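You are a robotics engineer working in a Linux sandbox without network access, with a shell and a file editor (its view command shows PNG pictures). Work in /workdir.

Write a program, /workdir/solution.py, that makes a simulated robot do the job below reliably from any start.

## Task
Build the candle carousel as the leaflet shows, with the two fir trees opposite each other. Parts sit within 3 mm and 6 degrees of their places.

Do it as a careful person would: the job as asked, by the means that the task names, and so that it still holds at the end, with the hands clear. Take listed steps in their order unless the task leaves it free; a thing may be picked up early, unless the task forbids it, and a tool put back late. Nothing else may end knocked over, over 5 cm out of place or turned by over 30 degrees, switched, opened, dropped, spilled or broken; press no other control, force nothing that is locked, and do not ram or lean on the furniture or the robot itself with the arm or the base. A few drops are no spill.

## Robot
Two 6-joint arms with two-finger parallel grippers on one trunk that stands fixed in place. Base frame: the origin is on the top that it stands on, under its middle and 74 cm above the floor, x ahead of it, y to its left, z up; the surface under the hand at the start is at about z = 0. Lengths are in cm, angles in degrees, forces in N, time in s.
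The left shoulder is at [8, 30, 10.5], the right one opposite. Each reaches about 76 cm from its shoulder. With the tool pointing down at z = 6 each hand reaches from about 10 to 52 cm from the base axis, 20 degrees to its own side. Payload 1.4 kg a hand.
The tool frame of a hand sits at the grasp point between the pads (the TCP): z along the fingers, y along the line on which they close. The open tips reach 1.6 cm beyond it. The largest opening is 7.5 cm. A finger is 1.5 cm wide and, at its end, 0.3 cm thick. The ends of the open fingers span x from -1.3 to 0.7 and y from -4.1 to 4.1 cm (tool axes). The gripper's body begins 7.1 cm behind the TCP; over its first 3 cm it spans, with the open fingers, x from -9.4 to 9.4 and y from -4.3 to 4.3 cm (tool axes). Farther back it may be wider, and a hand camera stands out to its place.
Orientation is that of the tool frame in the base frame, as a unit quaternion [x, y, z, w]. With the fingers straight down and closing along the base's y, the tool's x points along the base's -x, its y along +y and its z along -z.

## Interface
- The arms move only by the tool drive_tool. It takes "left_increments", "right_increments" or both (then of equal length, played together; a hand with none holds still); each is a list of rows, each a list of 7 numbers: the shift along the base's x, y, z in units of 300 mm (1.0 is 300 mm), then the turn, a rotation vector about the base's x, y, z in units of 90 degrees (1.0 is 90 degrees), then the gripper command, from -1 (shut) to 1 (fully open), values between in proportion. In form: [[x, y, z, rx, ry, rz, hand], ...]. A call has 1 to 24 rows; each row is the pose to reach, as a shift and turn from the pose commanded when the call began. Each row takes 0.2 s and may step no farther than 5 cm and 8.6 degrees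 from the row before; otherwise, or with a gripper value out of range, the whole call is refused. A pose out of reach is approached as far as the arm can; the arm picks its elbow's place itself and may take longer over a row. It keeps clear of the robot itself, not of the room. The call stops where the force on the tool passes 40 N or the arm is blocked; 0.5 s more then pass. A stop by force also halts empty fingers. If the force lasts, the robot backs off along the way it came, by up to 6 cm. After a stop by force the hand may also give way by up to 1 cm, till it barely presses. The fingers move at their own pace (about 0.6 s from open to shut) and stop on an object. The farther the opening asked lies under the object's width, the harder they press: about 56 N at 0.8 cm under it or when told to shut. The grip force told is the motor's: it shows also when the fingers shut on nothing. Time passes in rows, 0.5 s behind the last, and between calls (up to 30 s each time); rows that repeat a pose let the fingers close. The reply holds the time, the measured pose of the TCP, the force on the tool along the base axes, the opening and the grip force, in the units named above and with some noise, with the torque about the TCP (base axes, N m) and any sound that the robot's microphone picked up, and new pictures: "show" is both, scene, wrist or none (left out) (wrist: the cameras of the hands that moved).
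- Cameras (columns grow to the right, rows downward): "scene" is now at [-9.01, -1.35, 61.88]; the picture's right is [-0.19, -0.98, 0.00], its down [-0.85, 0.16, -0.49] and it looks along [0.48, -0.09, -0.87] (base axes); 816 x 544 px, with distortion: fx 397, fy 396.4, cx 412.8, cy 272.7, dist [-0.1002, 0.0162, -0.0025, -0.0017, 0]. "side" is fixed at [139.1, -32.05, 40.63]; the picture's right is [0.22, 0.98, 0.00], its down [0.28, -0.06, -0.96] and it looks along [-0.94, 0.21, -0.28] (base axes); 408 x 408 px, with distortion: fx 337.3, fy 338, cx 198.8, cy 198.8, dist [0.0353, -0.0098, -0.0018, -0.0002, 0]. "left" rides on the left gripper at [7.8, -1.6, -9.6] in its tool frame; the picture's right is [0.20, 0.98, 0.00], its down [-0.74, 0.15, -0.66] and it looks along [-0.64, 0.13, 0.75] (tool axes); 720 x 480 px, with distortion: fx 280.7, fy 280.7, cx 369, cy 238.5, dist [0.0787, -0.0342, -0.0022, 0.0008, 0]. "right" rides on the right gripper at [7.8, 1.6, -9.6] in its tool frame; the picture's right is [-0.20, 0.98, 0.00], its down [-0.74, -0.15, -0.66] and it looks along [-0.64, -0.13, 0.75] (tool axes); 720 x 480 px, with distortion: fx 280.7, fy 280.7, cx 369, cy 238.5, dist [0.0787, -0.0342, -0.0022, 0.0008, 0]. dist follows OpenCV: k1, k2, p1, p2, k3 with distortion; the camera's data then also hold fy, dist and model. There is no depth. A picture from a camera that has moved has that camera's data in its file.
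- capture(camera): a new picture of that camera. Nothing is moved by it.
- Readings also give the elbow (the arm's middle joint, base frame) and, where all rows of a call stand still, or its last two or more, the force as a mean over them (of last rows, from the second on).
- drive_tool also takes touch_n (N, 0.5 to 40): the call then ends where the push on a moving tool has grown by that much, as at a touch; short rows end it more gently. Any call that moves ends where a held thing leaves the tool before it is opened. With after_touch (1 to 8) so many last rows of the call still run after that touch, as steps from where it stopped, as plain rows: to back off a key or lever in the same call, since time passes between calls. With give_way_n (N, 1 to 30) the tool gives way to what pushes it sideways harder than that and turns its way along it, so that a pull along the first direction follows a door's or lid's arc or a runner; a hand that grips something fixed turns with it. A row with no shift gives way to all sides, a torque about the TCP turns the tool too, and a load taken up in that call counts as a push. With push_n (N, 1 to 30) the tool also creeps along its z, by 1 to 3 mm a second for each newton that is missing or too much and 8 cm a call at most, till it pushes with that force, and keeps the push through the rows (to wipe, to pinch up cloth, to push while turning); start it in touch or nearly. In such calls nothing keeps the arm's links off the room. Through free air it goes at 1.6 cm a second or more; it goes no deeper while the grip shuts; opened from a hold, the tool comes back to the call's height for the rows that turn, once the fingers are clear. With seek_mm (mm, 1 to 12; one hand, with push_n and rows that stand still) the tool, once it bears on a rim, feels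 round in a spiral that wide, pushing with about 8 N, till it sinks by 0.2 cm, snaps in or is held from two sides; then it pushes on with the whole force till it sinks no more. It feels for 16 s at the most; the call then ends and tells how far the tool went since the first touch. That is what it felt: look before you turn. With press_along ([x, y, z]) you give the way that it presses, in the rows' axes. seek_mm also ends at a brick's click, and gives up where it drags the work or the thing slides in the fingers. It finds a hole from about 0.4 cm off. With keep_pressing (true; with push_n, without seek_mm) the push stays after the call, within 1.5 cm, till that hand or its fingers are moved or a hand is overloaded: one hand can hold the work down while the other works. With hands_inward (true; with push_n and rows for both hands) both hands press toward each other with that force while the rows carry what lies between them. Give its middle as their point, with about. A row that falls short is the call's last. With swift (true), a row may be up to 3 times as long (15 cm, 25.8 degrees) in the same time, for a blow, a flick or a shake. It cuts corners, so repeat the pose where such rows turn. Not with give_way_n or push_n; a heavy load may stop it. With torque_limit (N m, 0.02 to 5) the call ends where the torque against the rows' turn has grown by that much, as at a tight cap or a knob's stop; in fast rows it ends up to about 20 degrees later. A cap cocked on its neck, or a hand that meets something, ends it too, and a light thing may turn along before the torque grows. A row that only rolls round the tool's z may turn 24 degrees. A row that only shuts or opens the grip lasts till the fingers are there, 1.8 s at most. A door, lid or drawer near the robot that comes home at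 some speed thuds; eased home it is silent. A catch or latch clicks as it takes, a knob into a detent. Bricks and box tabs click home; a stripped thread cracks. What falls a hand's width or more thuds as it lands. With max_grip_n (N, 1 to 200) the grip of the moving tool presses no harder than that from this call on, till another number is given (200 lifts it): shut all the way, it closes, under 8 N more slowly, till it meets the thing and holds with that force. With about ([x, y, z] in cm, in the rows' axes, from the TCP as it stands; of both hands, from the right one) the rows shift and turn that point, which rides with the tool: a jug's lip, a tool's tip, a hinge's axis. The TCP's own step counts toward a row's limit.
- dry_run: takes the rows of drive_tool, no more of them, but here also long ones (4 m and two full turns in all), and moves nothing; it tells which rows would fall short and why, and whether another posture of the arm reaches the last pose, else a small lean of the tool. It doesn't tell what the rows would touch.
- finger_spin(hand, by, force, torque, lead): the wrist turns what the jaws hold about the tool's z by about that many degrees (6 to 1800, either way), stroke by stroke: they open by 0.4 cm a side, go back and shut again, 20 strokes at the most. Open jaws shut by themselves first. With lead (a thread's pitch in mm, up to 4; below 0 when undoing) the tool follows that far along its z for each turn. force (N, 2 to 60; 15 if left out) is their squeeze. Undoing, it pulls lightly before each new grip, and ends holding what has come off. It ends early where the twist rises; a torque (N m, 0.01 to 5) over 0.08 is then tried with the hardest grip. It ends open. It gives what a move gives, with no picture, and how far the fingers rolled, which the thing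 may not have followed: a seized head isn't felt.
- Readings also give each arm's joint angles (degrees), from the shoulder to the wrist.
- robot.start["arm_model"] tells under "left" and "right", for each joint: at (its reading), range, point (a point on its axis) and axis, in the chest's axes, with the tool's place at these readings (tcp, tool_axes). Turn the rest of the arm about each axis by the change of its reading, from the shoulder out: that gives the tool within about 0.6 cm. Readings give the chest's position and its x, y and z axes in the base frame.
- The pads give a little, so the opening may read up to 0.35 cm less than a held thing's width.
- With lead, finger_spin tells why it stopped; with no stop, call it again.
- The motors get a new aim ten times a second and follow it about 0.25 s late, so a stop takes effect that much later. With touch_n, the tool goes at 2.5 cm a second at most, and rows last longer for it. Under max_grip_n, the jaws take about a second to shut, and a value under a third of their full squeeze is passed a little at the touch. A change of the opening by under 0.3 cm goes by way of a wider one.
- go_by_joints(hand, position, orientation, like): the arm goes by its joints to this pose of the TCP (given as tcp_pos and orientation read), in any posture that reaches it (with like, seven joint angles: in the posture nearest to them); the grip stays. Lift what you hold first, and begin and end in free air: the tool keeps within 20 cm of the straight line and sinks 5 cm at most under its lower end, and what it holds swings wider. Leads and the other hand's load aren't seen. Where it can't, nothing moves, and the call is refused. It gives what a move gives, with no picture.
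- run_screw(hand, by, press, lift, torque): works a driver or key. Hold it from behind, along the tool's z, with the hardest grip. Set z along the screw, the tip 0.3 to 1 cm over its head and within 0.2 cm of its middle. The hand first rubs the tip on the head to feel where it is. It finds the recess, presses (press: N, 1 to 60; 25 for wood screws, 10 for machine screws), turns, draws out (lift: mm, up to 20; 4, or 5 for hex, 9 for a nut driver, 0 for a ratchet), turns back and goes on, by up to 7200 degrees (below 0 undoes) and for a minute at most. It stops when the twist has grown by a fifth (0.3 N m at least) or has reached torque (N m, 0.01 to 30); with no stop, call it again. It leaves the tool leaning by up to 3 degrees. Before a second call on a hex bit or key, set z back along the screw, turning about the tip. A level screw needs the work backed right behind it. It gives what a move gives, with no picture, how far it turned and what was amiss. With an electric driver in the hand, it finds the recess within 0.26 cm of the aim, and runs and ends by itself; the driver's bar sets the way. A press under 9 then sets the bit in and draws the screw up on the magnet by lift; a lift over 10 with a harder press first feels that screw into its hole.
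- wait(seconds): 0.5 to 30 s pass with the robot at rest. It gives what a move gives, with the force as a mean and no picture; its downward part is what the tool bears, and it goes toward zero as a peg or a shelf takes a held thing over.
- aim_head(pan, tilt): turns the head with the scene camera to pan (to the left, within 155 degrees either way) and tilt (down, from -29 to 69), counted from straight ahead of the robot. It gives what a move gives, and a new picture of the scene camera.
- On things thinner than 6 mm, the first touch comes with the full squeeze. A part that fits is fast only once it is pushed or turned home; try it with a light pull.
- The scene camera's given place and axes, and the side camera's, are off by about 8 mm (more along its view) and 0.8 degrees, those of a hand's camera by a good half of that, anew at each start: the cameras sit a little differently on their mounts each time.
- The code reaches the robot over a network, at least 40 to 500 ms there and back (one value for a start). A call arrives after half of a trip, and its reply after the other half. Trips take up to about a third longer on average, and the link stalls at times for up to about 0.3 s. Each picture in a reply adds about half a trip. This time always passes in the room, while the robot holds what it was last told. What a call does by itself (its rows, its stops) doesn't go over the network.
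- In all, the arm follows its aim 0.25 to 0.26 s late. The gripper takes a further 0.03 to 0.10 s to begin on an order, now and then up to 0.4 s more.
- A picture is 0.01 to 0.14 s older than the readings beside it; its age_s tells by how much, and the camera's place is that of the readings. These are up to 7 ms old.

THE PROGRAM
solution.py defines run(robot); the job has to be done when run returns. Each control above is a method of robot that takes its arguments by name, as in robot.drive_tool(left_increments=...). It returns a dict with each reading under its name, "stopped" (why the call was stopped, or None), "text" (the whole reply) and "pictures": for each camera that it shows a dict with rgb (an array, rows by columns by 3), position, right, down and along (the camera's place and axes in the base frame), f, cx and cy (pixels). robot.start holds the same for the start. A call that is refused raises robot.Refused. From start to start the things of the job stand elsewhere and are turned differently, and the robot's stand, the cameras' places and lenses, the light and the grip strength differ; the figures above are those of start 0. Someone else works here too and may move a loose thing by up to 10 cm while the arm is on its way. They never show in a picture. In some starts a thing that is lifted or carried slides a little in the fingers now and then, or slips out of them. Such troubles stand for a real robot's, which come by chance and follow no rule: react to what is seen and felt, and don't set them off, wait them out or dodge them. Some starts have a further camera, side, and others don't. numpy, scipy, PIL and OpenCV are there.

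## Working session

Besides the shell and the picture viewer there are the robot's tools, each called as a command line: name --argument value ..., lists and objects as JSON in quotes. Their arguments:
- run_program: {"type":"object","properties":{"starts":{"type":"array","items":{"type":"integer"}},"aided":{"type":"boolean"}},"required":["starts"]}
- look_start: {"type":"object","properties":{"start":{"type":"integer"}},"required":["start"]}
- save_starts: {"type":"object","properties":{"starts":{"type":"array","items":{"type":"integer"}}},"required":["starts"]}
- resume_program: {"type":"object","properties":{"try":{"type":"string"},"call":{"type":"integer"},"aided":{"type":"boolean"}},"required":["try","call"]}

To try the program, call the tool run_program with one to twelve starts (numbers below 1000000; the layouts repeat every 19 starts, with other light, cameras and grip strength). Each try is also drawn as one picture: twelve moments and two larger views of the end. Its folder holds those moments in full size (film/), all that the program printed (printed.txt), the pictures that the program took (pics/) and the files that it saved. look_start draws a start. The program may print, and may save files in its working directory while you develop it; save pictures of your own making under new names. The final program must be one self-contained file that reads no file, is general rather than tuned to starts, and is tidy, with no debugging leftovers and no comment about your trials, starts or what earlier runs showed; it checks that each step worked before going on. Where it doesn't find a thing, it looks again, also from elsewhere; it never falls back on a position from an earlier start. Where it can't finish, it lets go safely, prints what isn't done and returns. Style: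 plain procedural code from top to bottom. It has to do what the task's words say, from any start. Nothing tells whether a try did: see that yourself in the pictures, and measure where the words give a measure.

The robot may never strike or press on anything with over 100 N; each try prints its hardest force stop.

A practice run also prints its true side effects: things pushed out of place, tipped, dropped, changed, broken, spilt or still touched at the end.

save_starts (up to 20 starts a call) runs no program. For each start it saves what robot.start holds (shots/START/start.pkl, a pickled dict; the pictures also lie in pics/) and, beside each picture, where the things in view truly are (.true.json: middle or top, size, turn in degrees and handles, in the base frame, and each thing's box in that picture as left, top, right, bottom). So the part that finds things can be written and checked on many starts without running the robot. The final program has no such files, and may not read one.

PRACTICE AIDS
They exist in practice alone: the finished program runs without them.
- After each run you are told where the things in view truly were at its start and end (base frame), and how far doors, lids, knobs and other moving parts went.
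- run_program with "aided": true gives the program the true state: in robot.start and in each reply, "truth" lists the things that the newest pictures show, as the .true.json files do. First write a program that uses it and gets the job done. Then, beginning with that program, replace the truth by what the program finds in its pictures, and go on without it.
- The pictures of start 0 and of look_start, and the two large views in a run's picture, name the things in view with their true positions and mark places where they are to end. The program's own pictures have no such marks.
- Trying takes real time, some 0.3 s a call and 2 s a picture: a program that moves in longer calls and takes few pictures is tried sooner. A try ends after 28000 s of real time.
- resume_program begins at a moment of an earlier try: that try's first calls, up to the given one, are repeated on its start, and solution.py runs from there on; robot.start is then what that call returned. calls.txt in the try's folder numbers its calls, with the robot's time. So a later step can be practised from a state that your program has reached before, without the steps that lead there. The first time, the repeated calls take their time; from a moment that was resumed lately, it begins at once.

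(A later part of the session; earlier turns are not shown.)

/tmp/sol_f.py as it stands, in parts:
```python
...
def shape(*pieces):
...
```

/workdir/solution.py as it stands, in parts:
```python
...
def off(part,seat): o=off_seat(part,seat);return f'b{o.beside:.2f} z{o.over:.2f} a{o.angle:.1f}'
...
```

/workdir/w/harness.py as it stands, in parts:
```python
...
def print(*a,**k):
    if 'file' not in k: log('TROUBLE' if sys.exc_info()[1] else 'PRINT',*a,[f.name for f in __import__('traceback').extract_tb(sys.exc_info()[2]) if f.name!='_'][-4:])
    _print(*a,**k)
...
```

```bash
cd /workdir; s(){ awk -v a=$2 -v b=$3 '{n=$1; gsub(/[\[\]]/,"",n); if(n+0>=a && n+0<=b) print}' runs/031_start$1/log.txt | grep  'press\|pitches\|look_at_seat cross\|TROUB' | sed 's/  */ /g; s/true sway.*//; s/\[ /[/g; s/np.float64//g; s/moved \[[^]]*\]//' | cut -c1-100; }; a=$(grep 'PLAN cross' runs/031_start2003/log.txt | head -1 | sed 's/\].*//; s/\[//'); s 2003 $a $((a+123)) | cut -c1-62 | paste - - | head -24; for k in 0 1 3 4 6 7 9 10; do grep -h 'SITS' runs/031_start$((2000+k))/log.txt | awk '{printf "%s/%s/%s ",substr($4,2),substr($5,2),substr($6,2)}' | sed 's/0\././g'; echo; done | head -3; cp runs/031_start2000/film.png w/a.png; python3 -c "
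import cv2;a=cv2.imread('/workdir/w/a.png');print(a.shape);h=a.shape[0];cv2.imwrite('/workdir/w/a.png',a[int(h*.58):])"
```

```text
[496] pitches ((45.0), (63.0)) upright at 45.0	[521] press b0.09 z1.12 a0.3 > 0.1 > b0.32 z0.77 a1.3 [7.8, -9
[522] press b0.32 z0.77 a1.3 > 0.1 w > b0.29 z0.78 a1.6 [6.3, 	[548] press b0.18 z0.87 a0.3 > 0.1 > b0.24 z0.62 a1.1 [2.5, -4
[549] press b0.24 z0.62 a1.1 > 0.1 w > b0.26 z0.65 a1.3 [3.4, 	[572] press b0.10 z1.01 a0.2 > 0.1 > b0.15 z0.78 a1.3 [3.7, -3
[573] press b0.15 z0.78 a1.3 > 0.1 w > b0.29 z0.76 a1.7 [3.3, 	[577] press b0.09 z1.14 a1.6 > 0.1 > b0.43 z0.68 a2.1 [4.2, -6
[578] press b0.43 z0.68 a2.1 > 0.1 w > b0.16 z0.67 a1.3 [2.7, 	[587] press b0.07 z0.96 a0.1 > 0.1 > b0.07 z0.91 a1.2 [1.7, -3
[588] press b0.07 z0.91 a1.2 > 0.1 w > b0.05 z0.50 a0.5 [3.0, 	[596] press b0.08 z1.57 a0.3 > 0.65 > b0.09 z1.21 a0.7 [2.6, -
[597] press b0.09 z1.21 a0.7 > 0.65 w > b0.07 z0.87 a0.5 [5.2,	[598] press b0.07 z0.87 a0.5 > 0.22 > b0.08 z0.40 a0.4 [7.4, -
[599] press b0.08 z0.40 a0.4 > -0.25 > b0.10 z0.00 a0.5 [-1.8,	
.02/.00/.0 .05/.05/1.0 .07/.04/.8 .01/.04/.2 .04/.04/.4 .07/.01/.2 .02/-.01/.2 .04/.01/.6 .03/.00/.1 .06/-.02/.3 .07/-.01/.1 .09/-.02/.3 .03/-.04/.6 .05/.06/3.0 .08/.04/3.7 .07/.07/3.6 .11/.04/3.5 .10/.06/3.3 .08/.03/3.2 
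.04/-.01/.1 .06/.04/.8 .05/.05/.2 .01/.03/.3 .03/.04/.2 .08/.00/.4 .05/.01/.4 .03/.02/.2 .06/.01/.6 .02/-.02/.3 .05/-.01/.2 .01/-.01/.6 .05/-.03/.3 .04/.06/3.0 .07/.04/3.5 .06/.11/3.0 .16/.04/3.2 .13/.05/3.4 .08/.07/3.7 
.04/-.00/.1 .03/.06/.4 .05/.04/.8 .02/.06/.5 .01/.05/.2 .05/.02/.3 .05/-.01/.5 .05/.03/.3 .02/-.00/.1 .03/-.01/.2 .06/-.01/.2 .15/-.04/1.2 .07/.01/.9 .09/.03/3.5 .06/.07/3.4 .04/.09/3.4 .08/.05/3.6 .10/.06/3.2 .03/.07/3.4 
(1000, 1280, 3)
```

View /workdir/w/a.png

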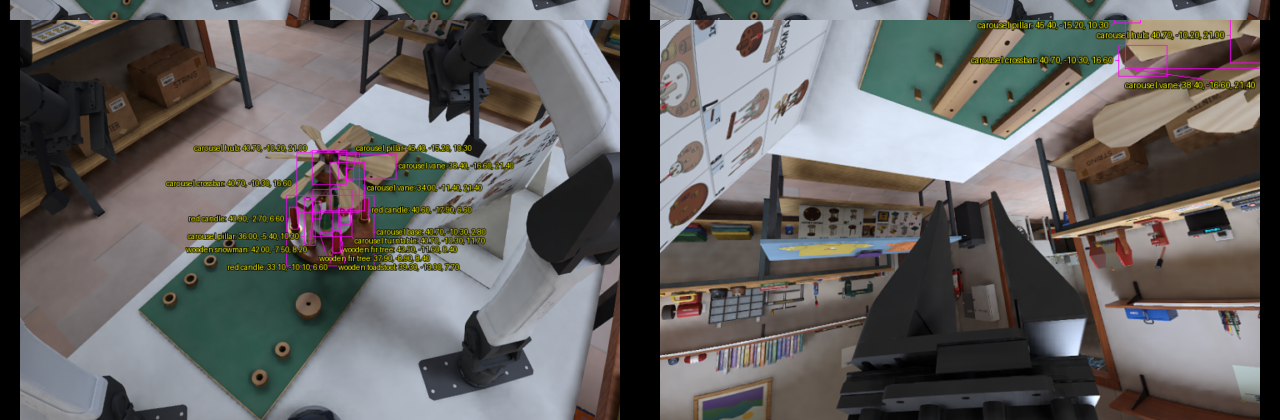

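```bash
cd /workdir; export OMP_NUM_THREADS=1; for k in 0 1 3 4 6 7 9 10; do grep -B1 'TURNED hub' runs/031_start$((2000+k))/log.txt | grep look_at | awk '{printf "%s ",$NF}'; done; echo; cat src/*.py > solution.py; python3 - <<'EOF'
import ast,re
src=open('/workdir/solution.py').read();t=ast.parse(src)
names=[n.name for n in t.body if isinstance(n,(ast.FunctionDef,ast.ClassDef))]
for n in t.body:
    if isinstance(n,ast.Assign): names+=[x.id for tt in n.targets for x in ast.walk(tt) if isinstance(x,ast.Name)]
    if isinstance(n,(ast.Import,ast.ImportFrom)): names+=[(a.asname or a.name) for a in n.names]
print('unused',[n for n in names if len(re.findall(r'\b'+re.escape(n)+r'\b',src))<2],'dups',[n for n in set(names) if names.count(n)>1])
for f in ast.walk(t):
    if isinstance(f,ast.FunctionDef):
        st={x.id for x in ast.walk(f) if isinstance(x,ast.Name) and isinstance(x.ctx,ast.Store)}|{a.arg for a in f.args.args};ld={x.id for x in ast.walk(f) if isinstance(x,ast.Name) and isinstance(x.ctx,ast.Load)}
        if st-ld-{'_'}: print(f.name,st-ld-{'_'})
import builtins
al={x.id for x in ast.walk(t) if isinstance(x,ast.Name) and isinstance(x.ctx,ast.Store)}|{a.arg for a in ast.walk(t) if isinstance(a,ast.arg)}|set(names)|{f.name for f in ast.walk(t) if isinstance(f,ast.FunctionDef)}|{h.name for h in ast.walk(t) if isinstance(h,ast.ExceptHandler)}|set(dir(builtins))
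print('undefined',{x.id for x in ast.walk(t) if isinstance(x,ast.Name)}-al, 'maxlen',max(map(len,src.split('\n'))),len(src.split('\n')))
EOF
head -32 solution.py; grep -n -i 'trial\|open(\|truth\|earlier run\|debug\|TODO\|pickle' solution.py | head; grep -n 'print(' solution.py | cut -c1-120
```

```text
s0.64/120 s0.65/124 s0.61/122 s0.63/119 s0.63/126 s0.64/126 s0.64/112 s0.63/124 
unused [] dups ['FORMS']
undefined set() maxlen 147 2307
from types import SimpleNamespace

import cv2
import numpy as np
from scipy.spatial import ConvexHull
from scipy.spatial.distance import cdist
from scipy.spatial.transform import Rotation

UP = np.array([0.0, 0.0, 1.0])


class Record(SimpleNamespace):
    """A bundle of named values that equals only itself."""
    __eq__, __ne__, __hash__ = object.__eq__, object.__ne__, object.__hash__


# ---------------------------------------------------------------- poses

def pose(place=(0, 0, 0), rotation=np.eye(3)):
    T = np.eye(4)
    T[:3, :3], T[:3, 3] = rotation, place
    return T


def turned(vector):
    """Rotation matrix of a rotation vector in radians."""
    return cv2.Rodrigues(np.array(vector, float))[0]


def turn_of(rotation):
    return Rotation.from_matrix(rotation[:3, :3]).as_rotvec()

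590:        trials = np.r_[best, best[np.arange(tries) % len(best)] + jitter]
593:        index = np.clip(np.rint((now + trials @ motion.T - offsets[0]) / step) + 1, 0, len(offsets) + 1).astype(int)
594:        merit = soft[np.arange(len(now)), index].sum(1) - 0.25 * ((trials + free.used) ** 2).sum(1)
595:        best, radius = trials[np.argsort(-merit)[:12]], radius * 0.55
670:def weigh_print(view, known):
1262:        weigh_print(view, job.things[1:])
2213:        print(f"The {plan.part.name} does not sit quite right.")
2231:            print("Trying again:", trouble)
2265:                print("Trying again:" if attempt < 2 else "Not done:", trouble)
2285:    print("Not set in:", ", ".join(seat.name for step in job.steps for seat in step if seat.part is None) if job.st
2303:            print("The carousel is built.")
2305:        print("Not finished:", trouble)
```

```bash
cd /workdir; grep -n '^FORMS\|FORMS\[.*\] *=' src/*.py | cut -c1-140; python3 - <<'EOF'
p='/workdir/src/a_geom.py';s=open(p).read()
if not s.startswith('"""'):
    open(p,'w').write('''"""Build the candle carousel in the leaflet's order.

The parts' shapes are fitted to the edges in the cameras' pictures. That tells where things are, how a part lies in the
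fingers and how far the arms' readings are off. Each part is lined up by sight, pressed home and checked.
Lengths are in cm and angles in degrees, unless it says otherwise."""

'''+s)
EOF
cat src/*.py > solution.py; python3 -c "exec(open('solution.py').read());print(run)"; rm -rf w/src_032; cp -r src w/src_032; md5sum solution.py
```

```text
src/b_parts.py:34:FORMS = dict(
src/b_parts.py:72:FORMS["mat"].coarse = 50
<function run at 0x7f354b30c900>
37be32f7ef608be42d8df670c9c59942  solution.py
```

run_program --starts '[3000,3001,3002,3003,3004,3005,3006,3007,3008,3009,3010,3011]'

```text
start 3000: the program did not end by itself; ended at 26 s after 10 calls; force stops 0; side effects: none; picture: runs/032_start3000/film.png
truly, at the start (base frame, cm): carousel base middle [41.0, -9.9, 2.8], turned 135.0 degrees; carousel turntable middle [23.3, -2.8, 9.3], turned 135.0 degrees; wooden fir tree middle [35.4, 7.1, 3.5], turned 135.0 degrees; wooden snowman middle [27.6, 14.8, 3.4], turned 135.0 degrees; wooden fir tree middle [31.5, 11.0, 3.5], turned 135.0 degrees; wooden toadstool middle [23.7, 18.7, 2.8], turned 135.0 degrees; red candle middle [40.7, 12.4, 4.2], turned 135.0 degrees; red candle middle [36.8, 16.3, 4.2], turned 135.0 degrees; red candle middle [32.9, 20.2, 4.2], turned 135.0 degrees; red candle middle [29.0, 24.0, 4.2], turned 135.0 degrees; carousel pillar middle [15.6, 2.8, 7.9], turned 135.0 degrees; carousel pillar middle [11.3, 7.1, 7.9], turned 135.0 degrees; carousel crossbar middle [24.4, 8.8, 1.3], turned 135.0 degrees; carousel hub middle [59.0, -7.4, 3.2], turned 135.0 degrees; carousel vane middle [72.5, -25.8, 2.5], turned -135.0 degrees; carousel vane middle [67.5, -20.9, 2.5], turned -135.0 degrees
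truly, at the end (base frame, cm): carousel base middle [41.0, -9.9, 2.8], turned 135.0 degrees; carousel turntable middle [23.3, -2.8, 9.3], turned 135.0 degrees; wooden fir tree middle [35.4, 7.1, 3.5], turned 135.0 degrees; wooden snowman middle [27.6, 14.8, 3.4], turned 135.0 degrees; wooden fir tree middle [31.5, 11.0, 3.5], turned 135.0 degrees; wooden toadstool middle [23.7, 18.7, 2.8], turned 135.0 degrees; red candle middle [40.7, 12.4, 4.2], turned 135.0 degrees; red candle middle [36.8, 16.3, 4.2], turned 135.0 degrees; red candle middle [32.9, 20.2, 4.2], turned 135.0 degrees; red candle middle [29.0, 24.0, 4.2], turned 135.0 degrees; carousel pillar middle [15.6, 2.8, 7.9], turned 135.0 degrees; carousel pillar middle [11.3, 7.1, 7.9], turned 135.0 degrees; carousel crossbar middle [24.4, 8.8, 1.3], turned 135.0 degrees; carousel hub middle [59.0, -7.4, 3.2], turned 135.0 degrees; carousel vane middle [72.5, -25.8, 2.5], turned -135.0 degrees; carousel vane middle [67.5, -20.9, 2.5], turned -135.0 degrees

start 3001: the program ran to its end; ended at 1417 s after 869 calls; force stops 0; side effects: none; picture: runs/032_start3001/film.png
truly, at the start (base frame, cm): carousel base middle [41.0, -9.9, 2.8], turned 135.0 degrees; carousel turntable middle [23.3, -2.8, 9.3], turned 135.0 degrees; wooden fir tree middle [35.4, 7.1, 3.5], turned 135.0 degrees; wooden snowman middle [27.6, 14.8, 3.4], turned 135.0 degrees; wooden fir tree middle [31.5, 11.0, 3.5], turned 135.0 degrees; wooden toadstool middle [23.7, 18.7, 2.8], turned 135.0 degrees; red candle middle [40.7, 12.4, 4.2], turned 135.0 degrees; red candle middle [36.8, 16.3, 4.2], turned 135.0 degrees; red candle middle [32.9, 20.2, 4.2], turned 135.0 degrees; red candle middle [29.0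, 24.0, 4.2], turned 135.0 degrees; carousel pillar middle [15.6, 2.8, 7.9], turned 135.0 degrees; carousel pillar middle [11.3, 7.1, 7.9], turned 135.0 degrees; carousel crossbar middle [24.4, 8.8, 1.3], turned 135.0 degrees; carousel hub middle [59.0, -7.4, 3.2], turned 135.0 degrees; carousel vane middle [72.5, -25.8, 2.5], turned -135.0 degrees; carousel vane middle [67.5, -20.9, 2.5], turned -135.0 degrees
truly, at the end (base frame, cm): carousel base middle [40.5, -9.9, 2.8], turned 134.0 degrees; carousel turntable middle [40.5, -9.9, 11.7], turned 49.0 degrees; wooden fir tree middle [43.6, -9.6, 8.4], turned -106.0 degrees; wooden snowman middle [40.2, -6.8, 8.3], turned 131.0 degrees; wooden fir tree middle [37.3, -10.1, 8.4], turned 92.0 degrees; wooden toadstool middle [40.7, -13.0, 7.7], turned 144.0 degrees; red candle middle [40.4, -17.5, 6.6], turned 103.0 degrees; red candle middle [32.9, -9.8, 6.6], turned 104.0 degrees; red candle middle [48.1, -10.0, 6.6], turned 39.0 degrees; red candle middle [40.5, -2.2, 6.6], turned 93.0 degrees; carousel pillar middle [45.2, -14.7, 10.3], turned 94.0 degrees; carousel pillar middle [35.7, -5.0, 10.3], turned 161.0 degrees; carousel crossbar middle [40.5, -9.9, 16.6], turned 134.0 degrees; carousel hub middle [40.5, -9.9, 21.1], turned -168.0 degrees; carousel vane middle [38.4, -16.4, 21.4], turned -108.0 degrees; carousel vane middle [33.8, -11.3, 21.4], turned -168.0 degrees
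The carousel is built.

start 3002: the program ran to its end; ended at 1493 s after 990 calls; force stops 0; side effects: none; picture: runs/032_start3002/film.png
truly, at the start (base frame, cm): carousel base middle [41.0, -9.9, 2.8], turned 135.0 degrees; carousel turntable middle [23.3, -2.8, 9.3], turned 135.0 degrees; wooden fir tree middle [35.4, 7.1, 3.5], turned 135.0 degrees; wooden snowman middle [27.6, 14.8, 3.4], turned 135.0 degrees; wooden fir tree middle [31.5, 11.0, 3.5], turned 135.0 degrees; wooden toadstool middle [23.7, 18.7, 2.8], turned 135.0 degrees; red candle middle [40.7, 12.4, 4.2], turned 135.0 degrees; red candle middle [36.8, 16.3, 4.2], turned 135.0 degrees; red candle middle [32.9, 20.2, 4.2], turned 135.0 degrees; red candle middle [29.0, 24.0, 4.2], turned 135.0 degrees; carousel pillar middle [15.6, 2.8, 7.9], turned 135.0 degrees; carousel pillar middle [11.3, 7.1, 7.9], turned 135.0 degrees; carousel crossbar middle [24.4, 8.8, 1.3], turned 135.0 degrees; carousel hub middle [59.0, -7.4, 3.2], turned 135.0 degrees; carousel vane middle [72.5, -25.8, 2.5], turned -135.0 degrees; carousel vane middle [67.5, -20.9, 2.5], turned -135.0 degrees
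truly, at the end (base frame, cm): carousel base middle [40.0, -10.1, 2.8], turned 134.0 degrees; carousel turntable middle [40.0, -10.1, 11.7], turned 46.0 degrees; wooden fir tree middle [43.1, -10.1, 8.4], turned -105.0 degrees; wooden snowman middle [39.9, -7.0, 8.2], turned 49.0 degrees; wooden fir tree middle [36.9, -10.1, 8.4], turned 90.0 degrees; wooden toadstool middle [40.0, -13.2, 7.7], turned 140.0 degrees; red candle middle [39.8, -17.7, 6.6], turned 103.0 degrees; red candle middle [32.4, -9.9, 6.6], turned 103.0 degrees; red candle middle [40.1, -2.5, 6.6], turned 112.0 degrees; red candle middle [47.6, -10.3, 6.6], turned 94.0 degrees; carousel pillar middle [44.7, -15.0, 10.3], turned 93.0 degrees; carousel pillar middle [35.3, -5.2, 10.3], turned 148.0 degrees; carousel crossbar middle [40.0, -10.1, 16.6], turned 134.0 degrees; carousel hub middle [40.1, -10.1, 21.0], turned 130.0 degrees; carousel vane middle [37.8, -16.5, 21.4], turned -110.0 degrees; carousel vane middle [33.4, -11.3, 21.4], turned -170.0 degrees
The carousel is built.

start 3003: the program ran to its end; ended at 1451 s after 932 calls; force stops 0; side effects: none; picture: runs/032_start3003/film.png
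truly, at the start (base frame, cm): carousel base middle [41.0, -9.9, 2.8], turned 135.0 degrees; carousel turntable middle [23.3, -2.8, 9.3], turned 135.0 degrees; wooden fir tree middle [35.4, 7.1, 3.5], turned 135.0 degrees; wooden snowman middle [27.6, 14.8, 3.4], turned 135.0 degrees; wooden fir tree middle [31.5, 11.0, 3.5], turned 135.0 degrees; wooden toadstool middle [23.7, 18.7, 2.8], turned 135.0 degrees; red candle middle [40.7, 12.4, 4.2], turned 135.0 degrees; red candle middle [36.8, 16.3, 4.2], turned 135.0 degrees; red candle middle [32.9, 20.2, 4.2], turned 135.0 degrees; red candle middle [29.0, 24.0, 4.2], turned 135.0 degrees; carousel pillar middle [15.6, 2.8, 7.9], turned 135.0 degrees; carousel pillar middle [11.3, 7.1, 7.9], turned 135.0 degrees; carousel crossbar middle [24.4, 8.8, 1.3], turned 135.0 degrees; carousel hub middle [59.0, -7.4, 3.2], turned 135.0 degrees; carousel vane middle [72.5, -25.8, 2.5], turned -135.0 degrees; carousel vane middle [67.5, -20.9, 2.5], turned -135.0 degrees
truly, at the end (base frame, cm): carousel base middle [41.0, -10.1, 2.8], turned 134.0 degrees; carousel turntable middle [41.0, -10.1, 11.7], turned 119.0 degrees; wooden fir tree middle [41.8, -7.1, 8.4], turned -1.0 degrees; wooden snowman middle [37.9, -9.2, 8.3], turned 167.0 degrees; wooden fir tree middle [40.1, -13.0, 8.4], turned 161.0 degrees; wooden toadstool middle [43.9, -10.9, 7.7], turned -143.0 degrees; red candle middle [40.8, -17.7, 6.6], turned 99.0 degrees; red candle middle [33.3, -9.9, 6.6], turned 104.0 degrees; red candle middle [41.1, -2.5, 6.6], turned 111.0 degrees; red candle middle [48.6, -10.2, 6.6], turned 93.0 degrees; carousel pillar middle [45.7, -15.0, 10.3], turned 94.0 degrees; carousel pillar middle [36.2, -5.2, 10.3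], turned 160.0 degrees; carousel crossbar middle [41.0, -10.0, 16.6], turned 134.0 degrees; carousel hub middle [41.1, -10.0, 21.0], turned -168.0 degrees; carousel vane middle [39.0, -16.5, 21.4], turned -108.0 degrees; carousel vane middle [34.4, -11.4, 21.4], turned -168.0 degrees
The carousel is built.

start 3004: the program did not end by itself; ended at 9 s after 4 calls; force stops 0; side effects: none; picture: runs/032_start3004/film.png
truly, at the start (base frame, cm): carousel base middle [41.0, -9.9, 2.8], turned 135.0 degrees; carousel turntable middle [23.3, -2.8, 9.3], turned 135.0 degrees; wooden fir tree middle [35.4, 7.1, 3.5], turned 135.0 degrees; wooden snowman middle [27.6, 14.8, 3.4], turned 135.0 degrees; wooden fir tree middle [31.5, 11.0, 3.5], turned 135.0 degrees; wooden toadstool middle [23.7, 18.7, 2.8], turned 135.0 degrees; red candle middle [40.7, 12.4, 4.2], turned 135.0 degrees; red candle middle [36.8, 16.3, 4.2], turned 135.0 degrees; red candle middle [32.9, 20.2, 4.2], turned 135.0 degrees; red candle middle [29.0, 24.0, 4.2], turned 135.0 degrees; carousel pillar middle [15.6, 2.8, 7.9], turned 135.0 degrees; carousel pillar middle [11.3, 7.1, 7.9], turned 135.0 degrees; carousel crossbar middle [24.4, 8.8, 1.3], turned 135.0 degrees; carousel hub middle [59.0, -7.4, 3.2], turned 135.0 degrees; carousel vane middle [72.5, -25.8, 2.5], turned -135.0 degrees; carousel vane middle [67.5, -20.9, 2.5], turned -135.0 degrees
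truly, at the end (base frame, cm): carousel base middle [41.0, -9.9, 2.8], turned 135.0 degrees; carousel turntable middle [23.3, -2.8, 9.3], turned 135.0 degrees; wooden fir tree middle [35.4, 7.1, 3.5], turned 135.0 degrees; wooden snowman middle [27.6, 14.8, 3.4], turned 135.0 degrees; wooden fir tree middle [31.5, 11.0, 3.5], turned 135.0 degrees; wooden toadstool middle [23.7, 18.7, 2.8], turned 135.0 degrees; red candle middle [40.7, 12.4, 4.2], turned 135.0 degrees; red candle middle [36.8, 16.3, 4.2], turned 135.0 degrees; red candle middle [32.9, 20.2, 4.2], turned 135.0 degrees; red candle middle [29.0, 24.0, 4.2], turned 135.0 degrees; carousel pillar middle [15.6, 2.8, 7.9], turned 135.0 degrees; carousel pillar middle [11.3, 7.1, 7.9], turned 135.0 degrees; carousel crossbar middle [24.4, 8.8, 1.3], turned 135.0 degrees; carousel hub middle [59.0, -7.4, 3.2], turned 135.0 degrees; carousel vane middle [72.5, -25.8, 2.5], turned -135.0 degrees; carousel vane middle [67.5, -20.9, 2.5], turned -135.0 degrees

start 3005: the program ran to its end; ended at 1496 s after 904 calls; force stops 0; side effects: none; picture: runs/032_start3005/film.png
truly, at the start (base frame, cm): carousel base middle [41.0, -9.9, 2.8], turned 135.0 degrees; carousel turntable middle [23.3, -2.8, 9.3], turned 135.0 degrees; wooden fir tree middle [35.4, 7.1, 3.5], turned 135.0 degrees; wooden snowman middle [27.6, 14.8, 3.4], turned 135.0 degrees; wooden fir tree middle [31.5, 11.0, 3.5], turned 135.0 degrees; wooden toadstool middle [23.7, 18.7, 2.8], turned 135.0 degrees; red candle middle [40.7, 12.4, 4.2], turned 135.0 degrees; red candle middle [36.8, 16.3, 4.2], turned 135.0 degrees; red candle middle [32.9, 20.2, 4.2], turned 135.0 degrees; red candle middle [29.0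, 24.0, 4.2], turned 135.0 degrees; carousel pillar middle [15.6, 2.8, 7.9], turned 135.0 degrees; carousel pillar middle [11.3, 7.1, 7.9], turned 135.0 degrees; carousel crossbar middle [24.4, 8.8, 1.3], turned 135.0 degrees; carousel hub middle [59.0, -7.4, 3.2], turned 135.0 degrees; carousel vane middle [72.5, -25.8, 2.5], turned -135.0 degrees; carousel vane middle [67.5, -20.9, 2.5], turned -135.0 degrees
truly, at the end (base frame, cm): carousel base middle [40.9, -10.4, 2.8], turned 134.0 degrees; carousel turntable middle [41.0, -10.4, 11.7], turned 83.0 degrees; wooden fir tree middle [43.4, -8.4, 8.4], turned -36.0 degrees; wooden snowman middle [39.0, -7.9, 8.3], turned 165.0 degrees; wooden fir tree middle [38.5, -12.3, 8.4], turned 127.0 degrees; wooden toadstool middle [42.8, -12.8, 7.7], turned -165.0 degrees; red candle middle [40.9, -18.0, 6.6], turned 103.0 degrees; red candle middle [33.3, -10.3, 6.6], turned 103.0 degrees; red candle middle [41.0, -2.8, 6.6], turned 113.0 degrees; red candle middle [48.6, -10.5, 6.6], turned 46.0 degrees; carousel pillar middle [45.7, -15.2, 10.3], turned 94.0 degrees; carousel pillar middle [36.2, -5.5, 10.3], turned 162.0 degrees; carousel crossbar middle [41.0, -10.4, 16.6], turned 134.0 degrees; carousel hub middle [41.1, -10.4, 21.0], turned -169.0 degrees; carousel vane middle [39.0, -16.8, 21.4], turned -109.0 degrees; carousel vane middle [34.5, -11.7, 21.5], turned -169.0 degrees
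The carousel is built.

start 3006: the program ran to its end; ended at 1649 s after 971 calls; force stops 0; side effects: none; picture: runs/032_start3006/film.png
truly, at the start (base frame, cm): carousel base middle [41.0, -9.9, 2.8], turned 135.0 degrees; carousel turntable middle [23.3, -2.8, 9.3], turned 135.0 degrees; wooden fir tree middle [35.4, 7.1, 3.5], turned 135.0 degrees; wooden snowman middle [27.6, 14.8, 3.4], turned 135.0 degrees; wooden fir tree middle [31.5, 11.0, 3.5], turned 135.0 degrees; wooden toadstool middle [23.7, 18.7, 2.8], turned 135.0 degrees; red candle middle [40.7, 12.4, 4.2], turned 135.0 degrees; red candle middle [36.8, 16.3, 4.2], turned 135.0 degrees; red candle middle [32.9, 20.2, 4.2], turned 135.0 degrees; red candle middle [29.0, 24.0, 4.2], turned 135.0 degrees; carousel pillar middle [15.6, 2.8, 7.9], turned 135.0 degrees; carousel pillar middle [11.3, 7.1, 7.9], turned 135.0 degrees; carousel crossbar middle [24.4, 8.8, 1.3], turned 135.0 degrees; carousel hub middle [59.0, -7.4, 3.2], turned 135.0 degrees; carousel vane middle [72.5, -25.8, 2.5], turned -135.0 degrees; carousel vane middle [67.5, -20.9, 2.5], turned -135.0 degrees
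truly, at the end (base frame, cm): carousel base middle [40.8, -10.1, 2.8], turned 134.0 degrees; carousel turntable middle [40.8, -10.1, 11.7], turned 77.0 degrees; wooden fir tree middle [42.4, -12.7, 8.4], turned -135.0 degrees; wooden snowman middle [43.4, -8.4, 8.3], turned -78.0 degrees; wooden fir tree middle [39.1, -7.5, 8.4], turned 93.0 degrees; wooden toadstool middle [38.1, -11.7, 7.7], turned 131.0 degrees; red candle middle [40.7, -17.7, 6.6], turned 102.0 degrees; red candle middle [33.2, -9.9, 6.6], turned 103.0 degrees; red candle middle [40.9, -2.5, 6.6], turned 112.0 degrees; red candle middle [48.4, -10.3, 6.6], turned 33.0 degrees; carousel pillar middle [45.5, -15.0, 10.3], turned 104.0 degrees; carousel pillar middle [36.1, -5.2, 10.3], turned 163.0 degrees; carousel crossbar middle [40.8, -10.2, 16.6], turned 134.0 degrees; carousel hub middle [40.8, -10.1, 21.1], turned 131.0 degrees; carousel vane middle [38.6, -16.6, 21.4], turned -109.0 degrees; carousel vane middle [34.1, -11.5, 21.4], turned -169.0 degrees
The carousel is built.

start 3007: the program ran to its end; ended at 1542 s after 899 calls; force stops 0; side effects: none; picture: runs/032_start3007/film.png
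truly, at the start (base frame, cm): carousel base middle [41.0, -9.9, 2.8], turned 135.0 degrees; carousel turntable middle [23.3, -2.8, 9.3], turned 135.0 degrees; wooden fir tree middle [35.4, 7.1, 3.5], turned 135.0 degrees; wooden snowman middle [27.6, 14.8, 3.4], turned 135.0 degrees; wooden fir tree middle [31.5, 11.0, 3.5], turned 135.0 degrees; wooden toadstool middle [23.7, 18.7, 2.8], turned 135.0 degrees; red candle middle [40.7, 12.4, 4.2], turned 135.0 degrees; red candle middle [36.8, 16.3, 4.2], turned 135.0 degrees; red candle middle [32.9, 20.2, 4.2], turned 135.0 degrees; red candle middle [29.0, 24.0, 4.2], turned 135.0 degrees; carousel pillar middle [15.6, 2.8, 7.9], turned 135.0 degrees; carousel pillar middle [11.3, 7.1, 7.9], turned 135.0 degrees; carousel crossbar middle [24.4, 8.8, 1.3], turned 135.0 degrees; carousel hub middle [59.0, -7.4, 3.2], turned 135.0 degrees; carousel vane middle [72.5, -25.8, 2.5], turned -135.0 degrees; carousel vane middle [67.5, -20.9, 2.5], turned -135.0 degrees
truly, at the end (base frame, cm): carousel base middle [40.4, -9.7, 2.8], turned 134.0 degrees; carousel turntable middle [40.4, -9.7, 11.7], turned 78.0 degrees; wooden fir tree middle [42.1, -12.3, 8.4], turned -52.0 degrees; wooden snowman middle [43.0, -8.0, 8.2], turned -7.0 degrees; wooden fir tree middle [38.7, -7.1, 8.4], turned 90.0 degrees; wooden toadstool middle [37.8, -11.4, 7.7], turned 153.0 degrees; red candle middle [40.3, -17.4, 6.6], turned 102.0 degrees; red candle middle [32.8, -9.6, 6.6], turned 105.0 degrees; red candle middle [40.5, -2.1, 6.6], turned 112.0 degrees; red candle middle [48.0, -9.9, 6.6], turned 45.0 degrees; carousel pillar middle [45.1, -14.6, 10.3], turned 94.0 degrees; carousel pillar middle [35.6, -4.9, 10.3],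 turned 160.0 degrees; carousel crossbar middle [40.4, -9.8, 16.6], turned 134.0 degrees; carousel hub middle [40.5, -9.7, 21.0], turned 130.0 degrees; carousel vane middle [38.2, -16.1, 21.4], turned -110.0 degrees; carousel vane middle [33.8, -10.9, 21.4], turned -170.0 degrees
The carousel is built.

start 3008: the program ran to its end; ended at 1744 s after 960 calls; force stops 0; side effects: none; picture: runs/032_start3008/film.png
truly, at the start (base frame, cm): carousel base middle [41.0, -9.9, 2.8], turned 135.0 degrees; carousel turntable middle [23.3, -2.8, 9.3], turned 135.0 degrees; wooden fir tree middle [35.4, 7.1, 3.5], turned 135.0 degrees; wooden snowman middle [27.6, 14.8, 3.4], turned 135.0 degrees; wooden fir tree middle [31.5, 11.0, 3.5], turned 135.0 degrees; wooden toadstool middle [23.7, 18.7, 2.8], turned 135.0 degrees; red candle middle [40.7, 12.4, 4.2], turned 135.0 degrees; red candle middle [36.8, 16.3, 4.2], turned 135.0 degrees; red candle middle [32.9, 20.2, 4.2], turned 135.0 degrees; red candle middle [29.0, 24.0, 4.2], turned 135.0 degrees; carousel pillar middle [15.6, 2.8, 7.9], turned 135.0 degrees; carousel pillar middle [11.3, 7.1, 7.9], turned 135.0 degrees; carousel crossbar middle [24.4, 8.8, 1.3], turned 135.0 degrees; carousel hub middle [59.0, -7.4, 3.2], turned 135.0 degrees; carousel vane middle [72.5, -25.8, 2.5], turned -135.0 degrees; carousel vane middle [67.5, -20.9, 2.5], turned -135.0 degrees
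truly, at the end (base frame, cm): carousel base middle [40.8, -10.0, 2.8], turned 134.0 degrees; carousel turntable middle [40.8, -10.0, 11.7], turned 123.0 degrees; wooden fir tree middle [41.4, -6.9, 8.4], turned 4.0 degrees; wooden snowman middle [37.7, -9.4, 8.3], turned -168.0 degrees; wooden fir tree middle [40.1, -13.0, 8.4], turned 168.0 degrees; wooden toadstool middle [43.8, -10.6, 7.7], turned -143.0 degrees; red candle middle [40.7, -17.6, 6.6], turned 102.0 degrees; red candle middle [33.2, -9.9, 6.6], turned 103.0 degrees; red candle middle [40.9, -2.4, 6.6], turned 111.0 degrees; red candle middle [48.4, -10.2, 6.6], turned 28.0 degrees; carousel pillar middle [45.5, -14.9, 10.3], turned 94.0 degrees; carousel pillar middle [36.1, -5.1, 10.3], turned 161.0 degrees; carousel crossbar middle [40.8, -10.0, 16.6], turned 134.0 degrees; carousel hub middle [40.8, -10.0, 21.1], turned -169.0 degrees; carousel vane middle [38.5, -16.4, 21.4], turned -109.0 degrees; carousel vane middle [34.1, -11.3, 21.4], turned -169.0 degrees
The carousel is built.

start 3009: the program ran to its end; ended at 1750 s after 982 calls; force stops 0; side effects: none; picture: runs/032_start3009/film.png
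truly, at the start (base frame, cm): carousel base middle [41.0, -9.9, 2.8], turned 135.0 degrees; carousel turntable middle [23.3, -2.8, 9.3], turned 135.0 degrees; wooden fir tree middle [35.4, 7.1, 3.5], turned 135.0 degrees; wooden snowman middle [27.6, 14.8, 3.4], turned 135.0 degrees; wooden fir tree middle [31.5, 11.0, 3.5], turned 135.0 degrees; wooden toadstool middle [23.7, 18.7, 2.8], turned 135.0 degrees; red candle middle [40.7, 12.4, 4.2], turned 135.0 degrees; red candle middle [36.8, 16.3, 4.2], turned 135.0 degrees; red candle middle [32.9, 20.2, 4.2], turned 135.0 degrees; red candle middle [29.0, 24.0, 4.2], turned 135.0 degrees; carousel pillar middle [15.6, 2.8, 7.9], turned 135.0 degrees; carousel pillar middle [11.3, 7.1, 7.9], turned 135.0 degrees; carousel crossbar middle [24.4, 8.8, 1.3], turned 135.0 degrees; carousel hub middle [59.0, -7.4, 3.2], turned 135.0 degrees; carousel vane middle [72.5, -25.8, 2.5], turned -135.0 degrees; carousel vane middle [67.5, -20.9, 2.5], turned -135.0 degrees
truly, at the end (base frame, cm): carousel base middle [40.3, -10.4, 2.8], turned 133.0 degrees; carousel turntable middle [40.3, -10.4, 11.7], turned 104.0 degrees; wooden fir tree middle [41.9, -7.7, 8.4], turned -15.0 degrees; wooden snowman middle [37.6, -8.8, 8.3], turned 174.0 degrees; wooden fir tree middle [38.7, -13.0, 8.4], turned 148.0 degrees; wooden toadstool middle [43.0, -12.0, 7.7], turned -157.0 degrees; red candle middle [40.1, -18.0, 6.6], turned 103.0 degrees; red candle middle [40.6, -2.8, 6.6], turned 116.0 degrees; red candle middle [32.7, -10.2, 6.6], turned 101.0 degrees; red candle middle [47.9, -10.7, 6.6], turned 33.0 degrees; carousel pillar middle [45.0, -15.4, 10.3], turned 106.0 degrees; carousel pillar middle [35.7, -5.5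, 10.3], turned 157.0 degrees; carousel crossbar middle [40.4, -10.5, 16.6], turned 134.0 degrees; carousel hub middle [40.4, -10.4, 21.0], turned -168.0 degrees; carousel vane middle [38.3, -16.8, 21.4], turned -108.0 degrees; carousel vane middle [33.7, -11.8, 21.4], turned -168.0 degrees
Trying again: the right arm was stopped: stopped in row 8 (right hand): the held thing left the tool; the commanded pose is now the measured one
The carousel is built.

start 3010: the program ran to its end; ended at 1568 s after 1144 calls; force stops 0; side effects: none; picture: runs/032_start3010/film.png
truly, at the start (base frame, cm): carousel base middle [41.0, -9.9, 2.8], turned 135.0 degrees; carousel turntable middle [23.3, -2.8, 9.3], turned 135.0 degrees; wooden fir tree middle [35.4, 7.1, 3.5], turned 135.0 degrees; wooden snowman middle [27.6, 14.8, 3.4], turned 135.0 degrees; wooden fir tree middle [31.5, 11.0, 3.5], turned 135.0 degrees; wooden toadstool middle [23.7, 18.7, 2.8], turned 135.0 degrees; red candle middle [40.7, 12.4, 4.2], turned 135.0 degrees; red candle middle [36.8, 16.3, 4.2], turned 135.0 degrees; red candle middle [32.9, 20.2, 4.2], turned 135.0 degrees; red candle middle [29.0, 24.0, 4.2], turned 135.0 degrees; carousel pillar middle [15.6, 2.8, 7.9], turned 135.0 degrees; carousel pillar middle [11.3, 7.1, 7.9], turned 135.0 degrees; carousel crossbar middle [24.4, 8.8, 1.3], turned 135.0 degrees; carousel hub middle [59.0, -7.4, 3.2], turned 135.0 degrees; carousel vane middle [72.5, -25.8, 2.5], turned -135.0 degrees; carousel vane middle [67.5, -20.9, 2.5], turned -135.0 degrees
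truly, at the end (base frame, cm): carousel base middle [40.6, -10.0, 2.8], turned 133.0 degrees; carousel turntable middle [40.6, -10.0, 11.7], turned 65.0 degrees; wooden fir tree middle [41.7, -12.9, 8.4], turned -147.0 degrees; wooden snowman middle [43.5, -8.9, 8.2], turned -91.0 degrees; wooden fir tree middle [39.5, -7.0, 8.4], turned 120.0 degrees; wooden toadstool middle [37.7, -11.0, 7.7], turned 113.0 degrees; red candle middle [40.4, -17.6, 6.6], turned 102.0 degrees; red candle middle [33.0, -9.8, 6.6], turned 103.0 degrees; red candle middle [40.8, -2.4, 6.6], turned 110.0 degrees; red candle middle [48.2, -10.2, 6.6], turned 31.0 degrees; carousel pillar middle [45.3, -14.9, 10.3], turned 105.0 degrees; carousel pillar middle [36.0, -5.0, 10.3], turned 160.0 degrees; carousel crossbar middle [40.6, -10.0, 16.6], turned 133.0 degrees; carousel hub middle [40.7, -9.9, 21.0], turned 130.0 degrees; carousel vane middle [38.3, -16.3, 21.4], turned -110.0 degrees; carousel vane middle [34.0, -11.1, 21.4], turned -170.0 degrees
Trying again: something gives way to the hand
The carousel is built.

start 3011: the program ran to its end; ended at 1632 s after 912 calls; force stops 0; side effects: none; picture: runs/032_start3011/film.png
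truly, at the start (base frame, cm): carousel base middle [41.0, -9.9, 2.8], turned 135.0 degrees; carousel turntable middle [23.3, -2.8, 9.3], turned 135.0 degrees; wooden fir tree middle [35.4, 7.1, 3.5], turned 135.0 degrees; wooden snowman middle [27.6, 14.8, 3.4], turned 135.0 degrees; wooden fir tree middle [31.5, 11.0, 3.5], turned 135.0 degrees; wooden toadstool middle [23.7, 18.7, 2.8], turned 135.0 degrees; red candle middle [40.7, 12.4, 4.2], turned 135.0 degrees; red candle middle [36.8, 16.3, 4.2], turned 135.0 degrees; red candle middle [32.9, 20.2, 4.2], turned 135.0 degrees; red candle middle [29.0, 24.0, 4.2], turned 135.0 degrees; carousel pillar middle [15.6, 2.8, 7.9], turned 135.0 degrees; carousel pillar middle [11.3, 7.1, 7.9], turned 135.0 degrees; carousel crossbar middle [24.4, 8.8, 1.3], turned 135.0 degrees; carousel hub middle [59.0, -7.4, 3.2], turned 135.0 degrees; carousel vane middle [72.5, -25.8, 2.5], turned -135.0 degrees; carousel vane middle [67.5, -20.9, 2.5], turned -135.0 degrees
truly, at the end (base frame, cm): carousel base middle [40.6, -9.9, 2.8], turned 134.0 degrees; carousel turntable middle [40.6, -9.8, 11.7], turned 124.0 degrees; wooden fir tree middle [43.7, -10.5, 8.4], turned -6.0 degrees; wooden snowman middle [41.1, -6.8, 8.2], turned 35.0 degrees; wooden fir tree middle [37.5, -9.2, 8.4], turned 88.0 degrees; wooden toadstool middle [40.0, -12.9, 7.7], turned 176.0 degrees; red candle middle [40.5, -17.5, 6.6], turned 102.0 degrees; red candle middle [33.0, -9.8, 6.6], turned 103.0 degrees; red candle middle [40.7, -2.3, 6.6], turned 111.0 degrees; red candle middle [48.2, -10.0, 6.6], turned 56.0 degrees; carousel pillar middle [45.3, -14.8, 10.3], turned 94.0 degrees; carousel pillar middle [35.9, -5.0, 10.3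], turned 163.0 degrees; carousel crossbar middle [40.7, -9.9, 16.6], turned 134.0 degrees; carousel hub middle [40.7, -9.7, 21.0], turned -168.0 degrees; carousel vane middle [38.6, -16.2, 21.5], turned -108.0 degrees; carousel vane middle [34.1, -11.1, 21.5], turned -168.0 degrees
The carousel is built.
```

```bash
cd /workdir && md5sum solution.py && cat src/*.py | md5sum && wc -l solution.py && ls runs | tail -15 && ls runs/032_start3001 runs/032_start3001/film && cat /tmp/m.py && free -m && nproc
```

```text
37be32f7ef608be42d8df670c9c59942  solution.py
37be32f7ef608be42d8df670c9c59942  -
2312 solution.py
031_start2009
031_start2010
031_start2011
032_start3000
032_start3001
032_start3002
032_start3003
032_start3004
032_start3005
032_start3006
032_start3007
032_start3008
032_start3009
032_start3010
032_start3011
runs/032_start3001:
calls.txt
film
film.png
pics
printed.txt
solution.py

runs/032_start3001/film:
00_0s.png
01_87s.png
02_175s.png
03_344s.png
04_518s.png
05_668s.png
06_863s.png
07_991s.png
08_1043s.png
09_1186s.png
10_1328s.png
11_1417s.png
import resource,tracemalloc,pickle,glob,sys,time
exec(open(sys.argv[1]).read());print('import',rss())
exec(open('/workdir/w/util.py').read())
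run_='/workdir/runs/032_start3003'
import inspect
depth=[0];peaks={}
def wrap_all():
    for n,f in list(globals().items()):
        if inspect.isfunction(f) and f.__code__.co_filename=='<string>' and n not in('rss','wrap_all','loadpic') and f.__code__.co_firstlineno>230:
            def mk(f,n):
                def g(*a,**k):
                    m0=resource.getrusage(0).ru_maxrss;r=f(*a,**k);m1=resource.getrusage(0).ru_maxrss
                    if m1-m0>15000 and m1>peaks.get('last',0): print('  peak',n,m0//1024,m1//1024);peaks['last']=m1
                    return r
                return g
            globals()[n]=mk(f,n)
wrap_all()
st=pickle.load(open('/workdir/shots/3/start.pkl','rb'))
class R: start=st
job=begin(R);v=capture(job,job.head,st);print('view',rss(),{k:(x.shape,str(x.dtype)) for k,x in v.__dict__.items() if hasattr(x,'nbytes') and x.nbytes>1e5})
class Stop(Exception):pass
class R2:
    start=st;Refused=KeyError
    def __getattr__(s,n):
        def f(**k):
            if n in('aim_head','capture'): return st
            raise Stop
        return f
job.robot=R2()
try: survey(job)
except Stop: pass
print('end',rss())
               total        used        free      shared  buff/cache   available
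Mem:            3987         388        3209          13         643        3598
Swap:              0           0           0
2
```

```bash
cd /workdir && python3 -c "
from PIL import Image
import glob
for k in (3001,3002,3003):
    f=glob.glob(f'runs/032_start{k}/film/11_*.png')[0]; print(f, Image.open(f).size, Image.open(f'runs/032_start{k}/film.png').size)
"; cat w/mont.py; for k in 3009 3010; do echo == $k; cat runs/032_start$k/printed.txt; done; ls runs/032_start3001/pics | tail -5
```

```text
runs/032_start3001/film/11_1417s.png (640, 400) (1280, 1000)
runs/032_start3002/film/11_1493s.png (640, 400) (1280, 1000)
runs/032_start3003/film/11_1451s.png (640, 400) (1280, 1000)
import sys,cv2,numpy as np,os
# mont.py out cols scale files...   (file may be path:x0,y0,x1,y1)
out,cols,sc=sys.argv[1],int(sys.argv[2]),float(sys.argv[3]); ims=[]
for f in sys.argv[4:]:
    box=None
    if ':' in f: f,b=f.split(':');box=[int(x) for x in b.split(',')]
    a=cv2.imread(f)
    if box: a=a[box[1]:box[3],box[0]:box[2]]
    a=cv2.resize(a,None,fx=sc,fy=sc,interpolation=cv2.INTER_CUBIC if sc>1 else cv2.INTER_AREA)
    cv2.putText(a,os.path.basename(f)[:-4],(3,14),0,.45,(0,255,255),1); ims.append(a)
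H=max(a.shape[0] for a in ims);W=max(a.shape[1] for a in ims)
rows=(len(ims)+cols-1)//cols;o=np.zeros((rows*H,cols*W,3),np.uint8)
for i,a in enumerate(ims): o[i//cols*H:i//cols*H+a.shape[0],i%cols*W:i%cols*W+a.shape[1]]=a
cv2.imwrite(out,o)
== 3009
Trying again: the right arm was stopped: stopped in row 8 (right hand): the held thing left the tool; the commanded pose is now the measured one
The carousel is built.
== 3010
Trying again: something gives way to the hand
The carousel is built.
899_right.png
905_left.json
905_left.png
906_right.json
906_right.png
```

View /workdir/runs/032_start3009/film.png

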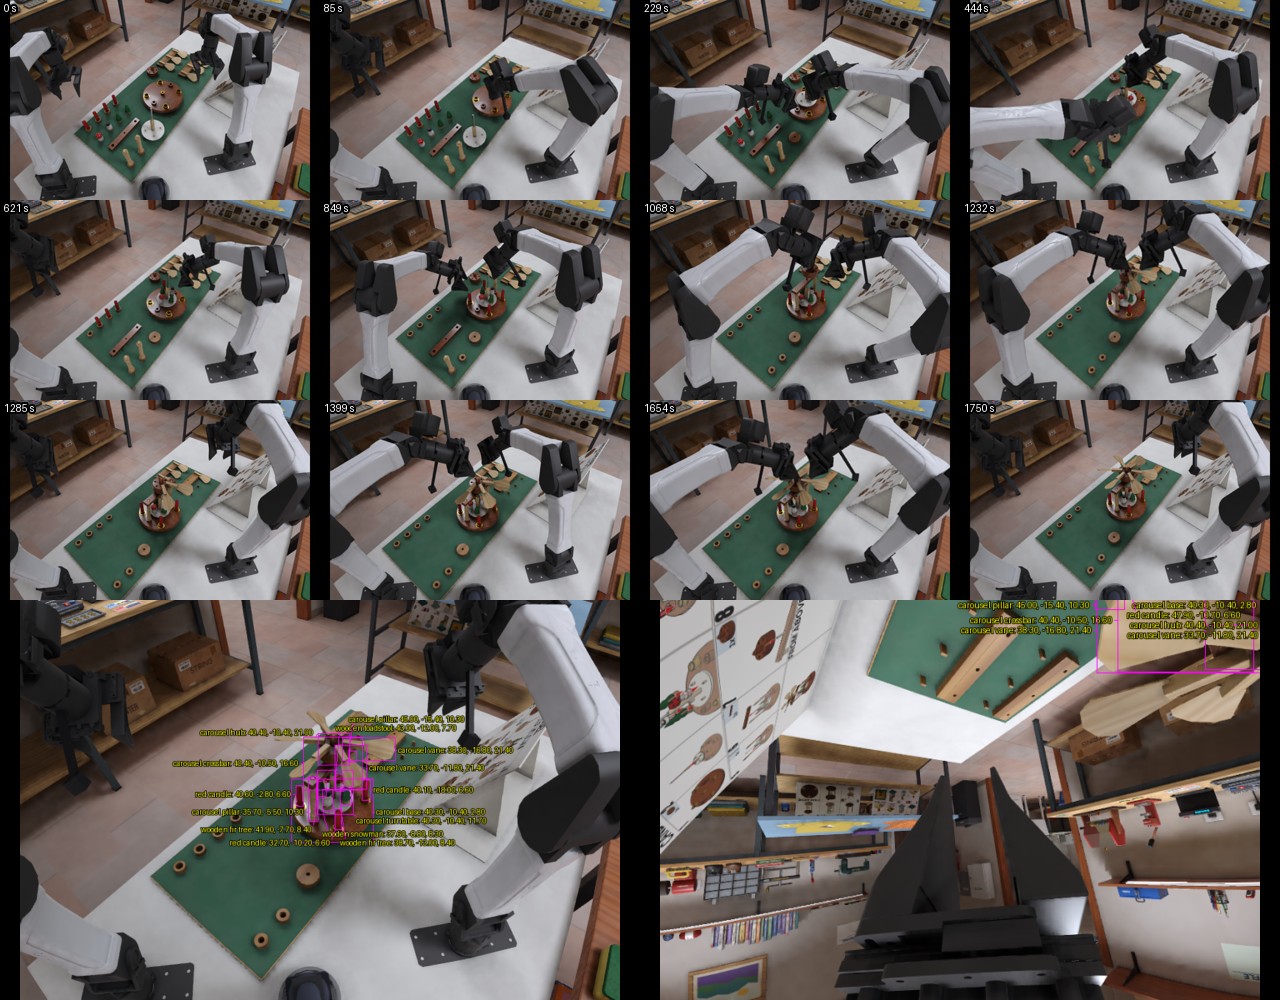

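```bash
cd /workdir && fs=""; for k in 3001 3002 3003 3005 3006 3007 3008 3009 3010 3011; do f=$(ls runs/032_start$k/film/11_*.png); cp $f /tmp/e$k.png; fs="$fs /tmp/e$k.png:180,50,500,310"; done; python3 w/mont.py w/a.png 4 1.5 $fs; grep -n -i "left the tool" runs/032_start3009/calls.txt | cut -c1-300; head -3 runs/032_start3009/calls.txt | cut -c1-300
```

```text
1 2.8 s drive_tool
2 5.4 s drive_tool
3 6.8 s aim_head
```

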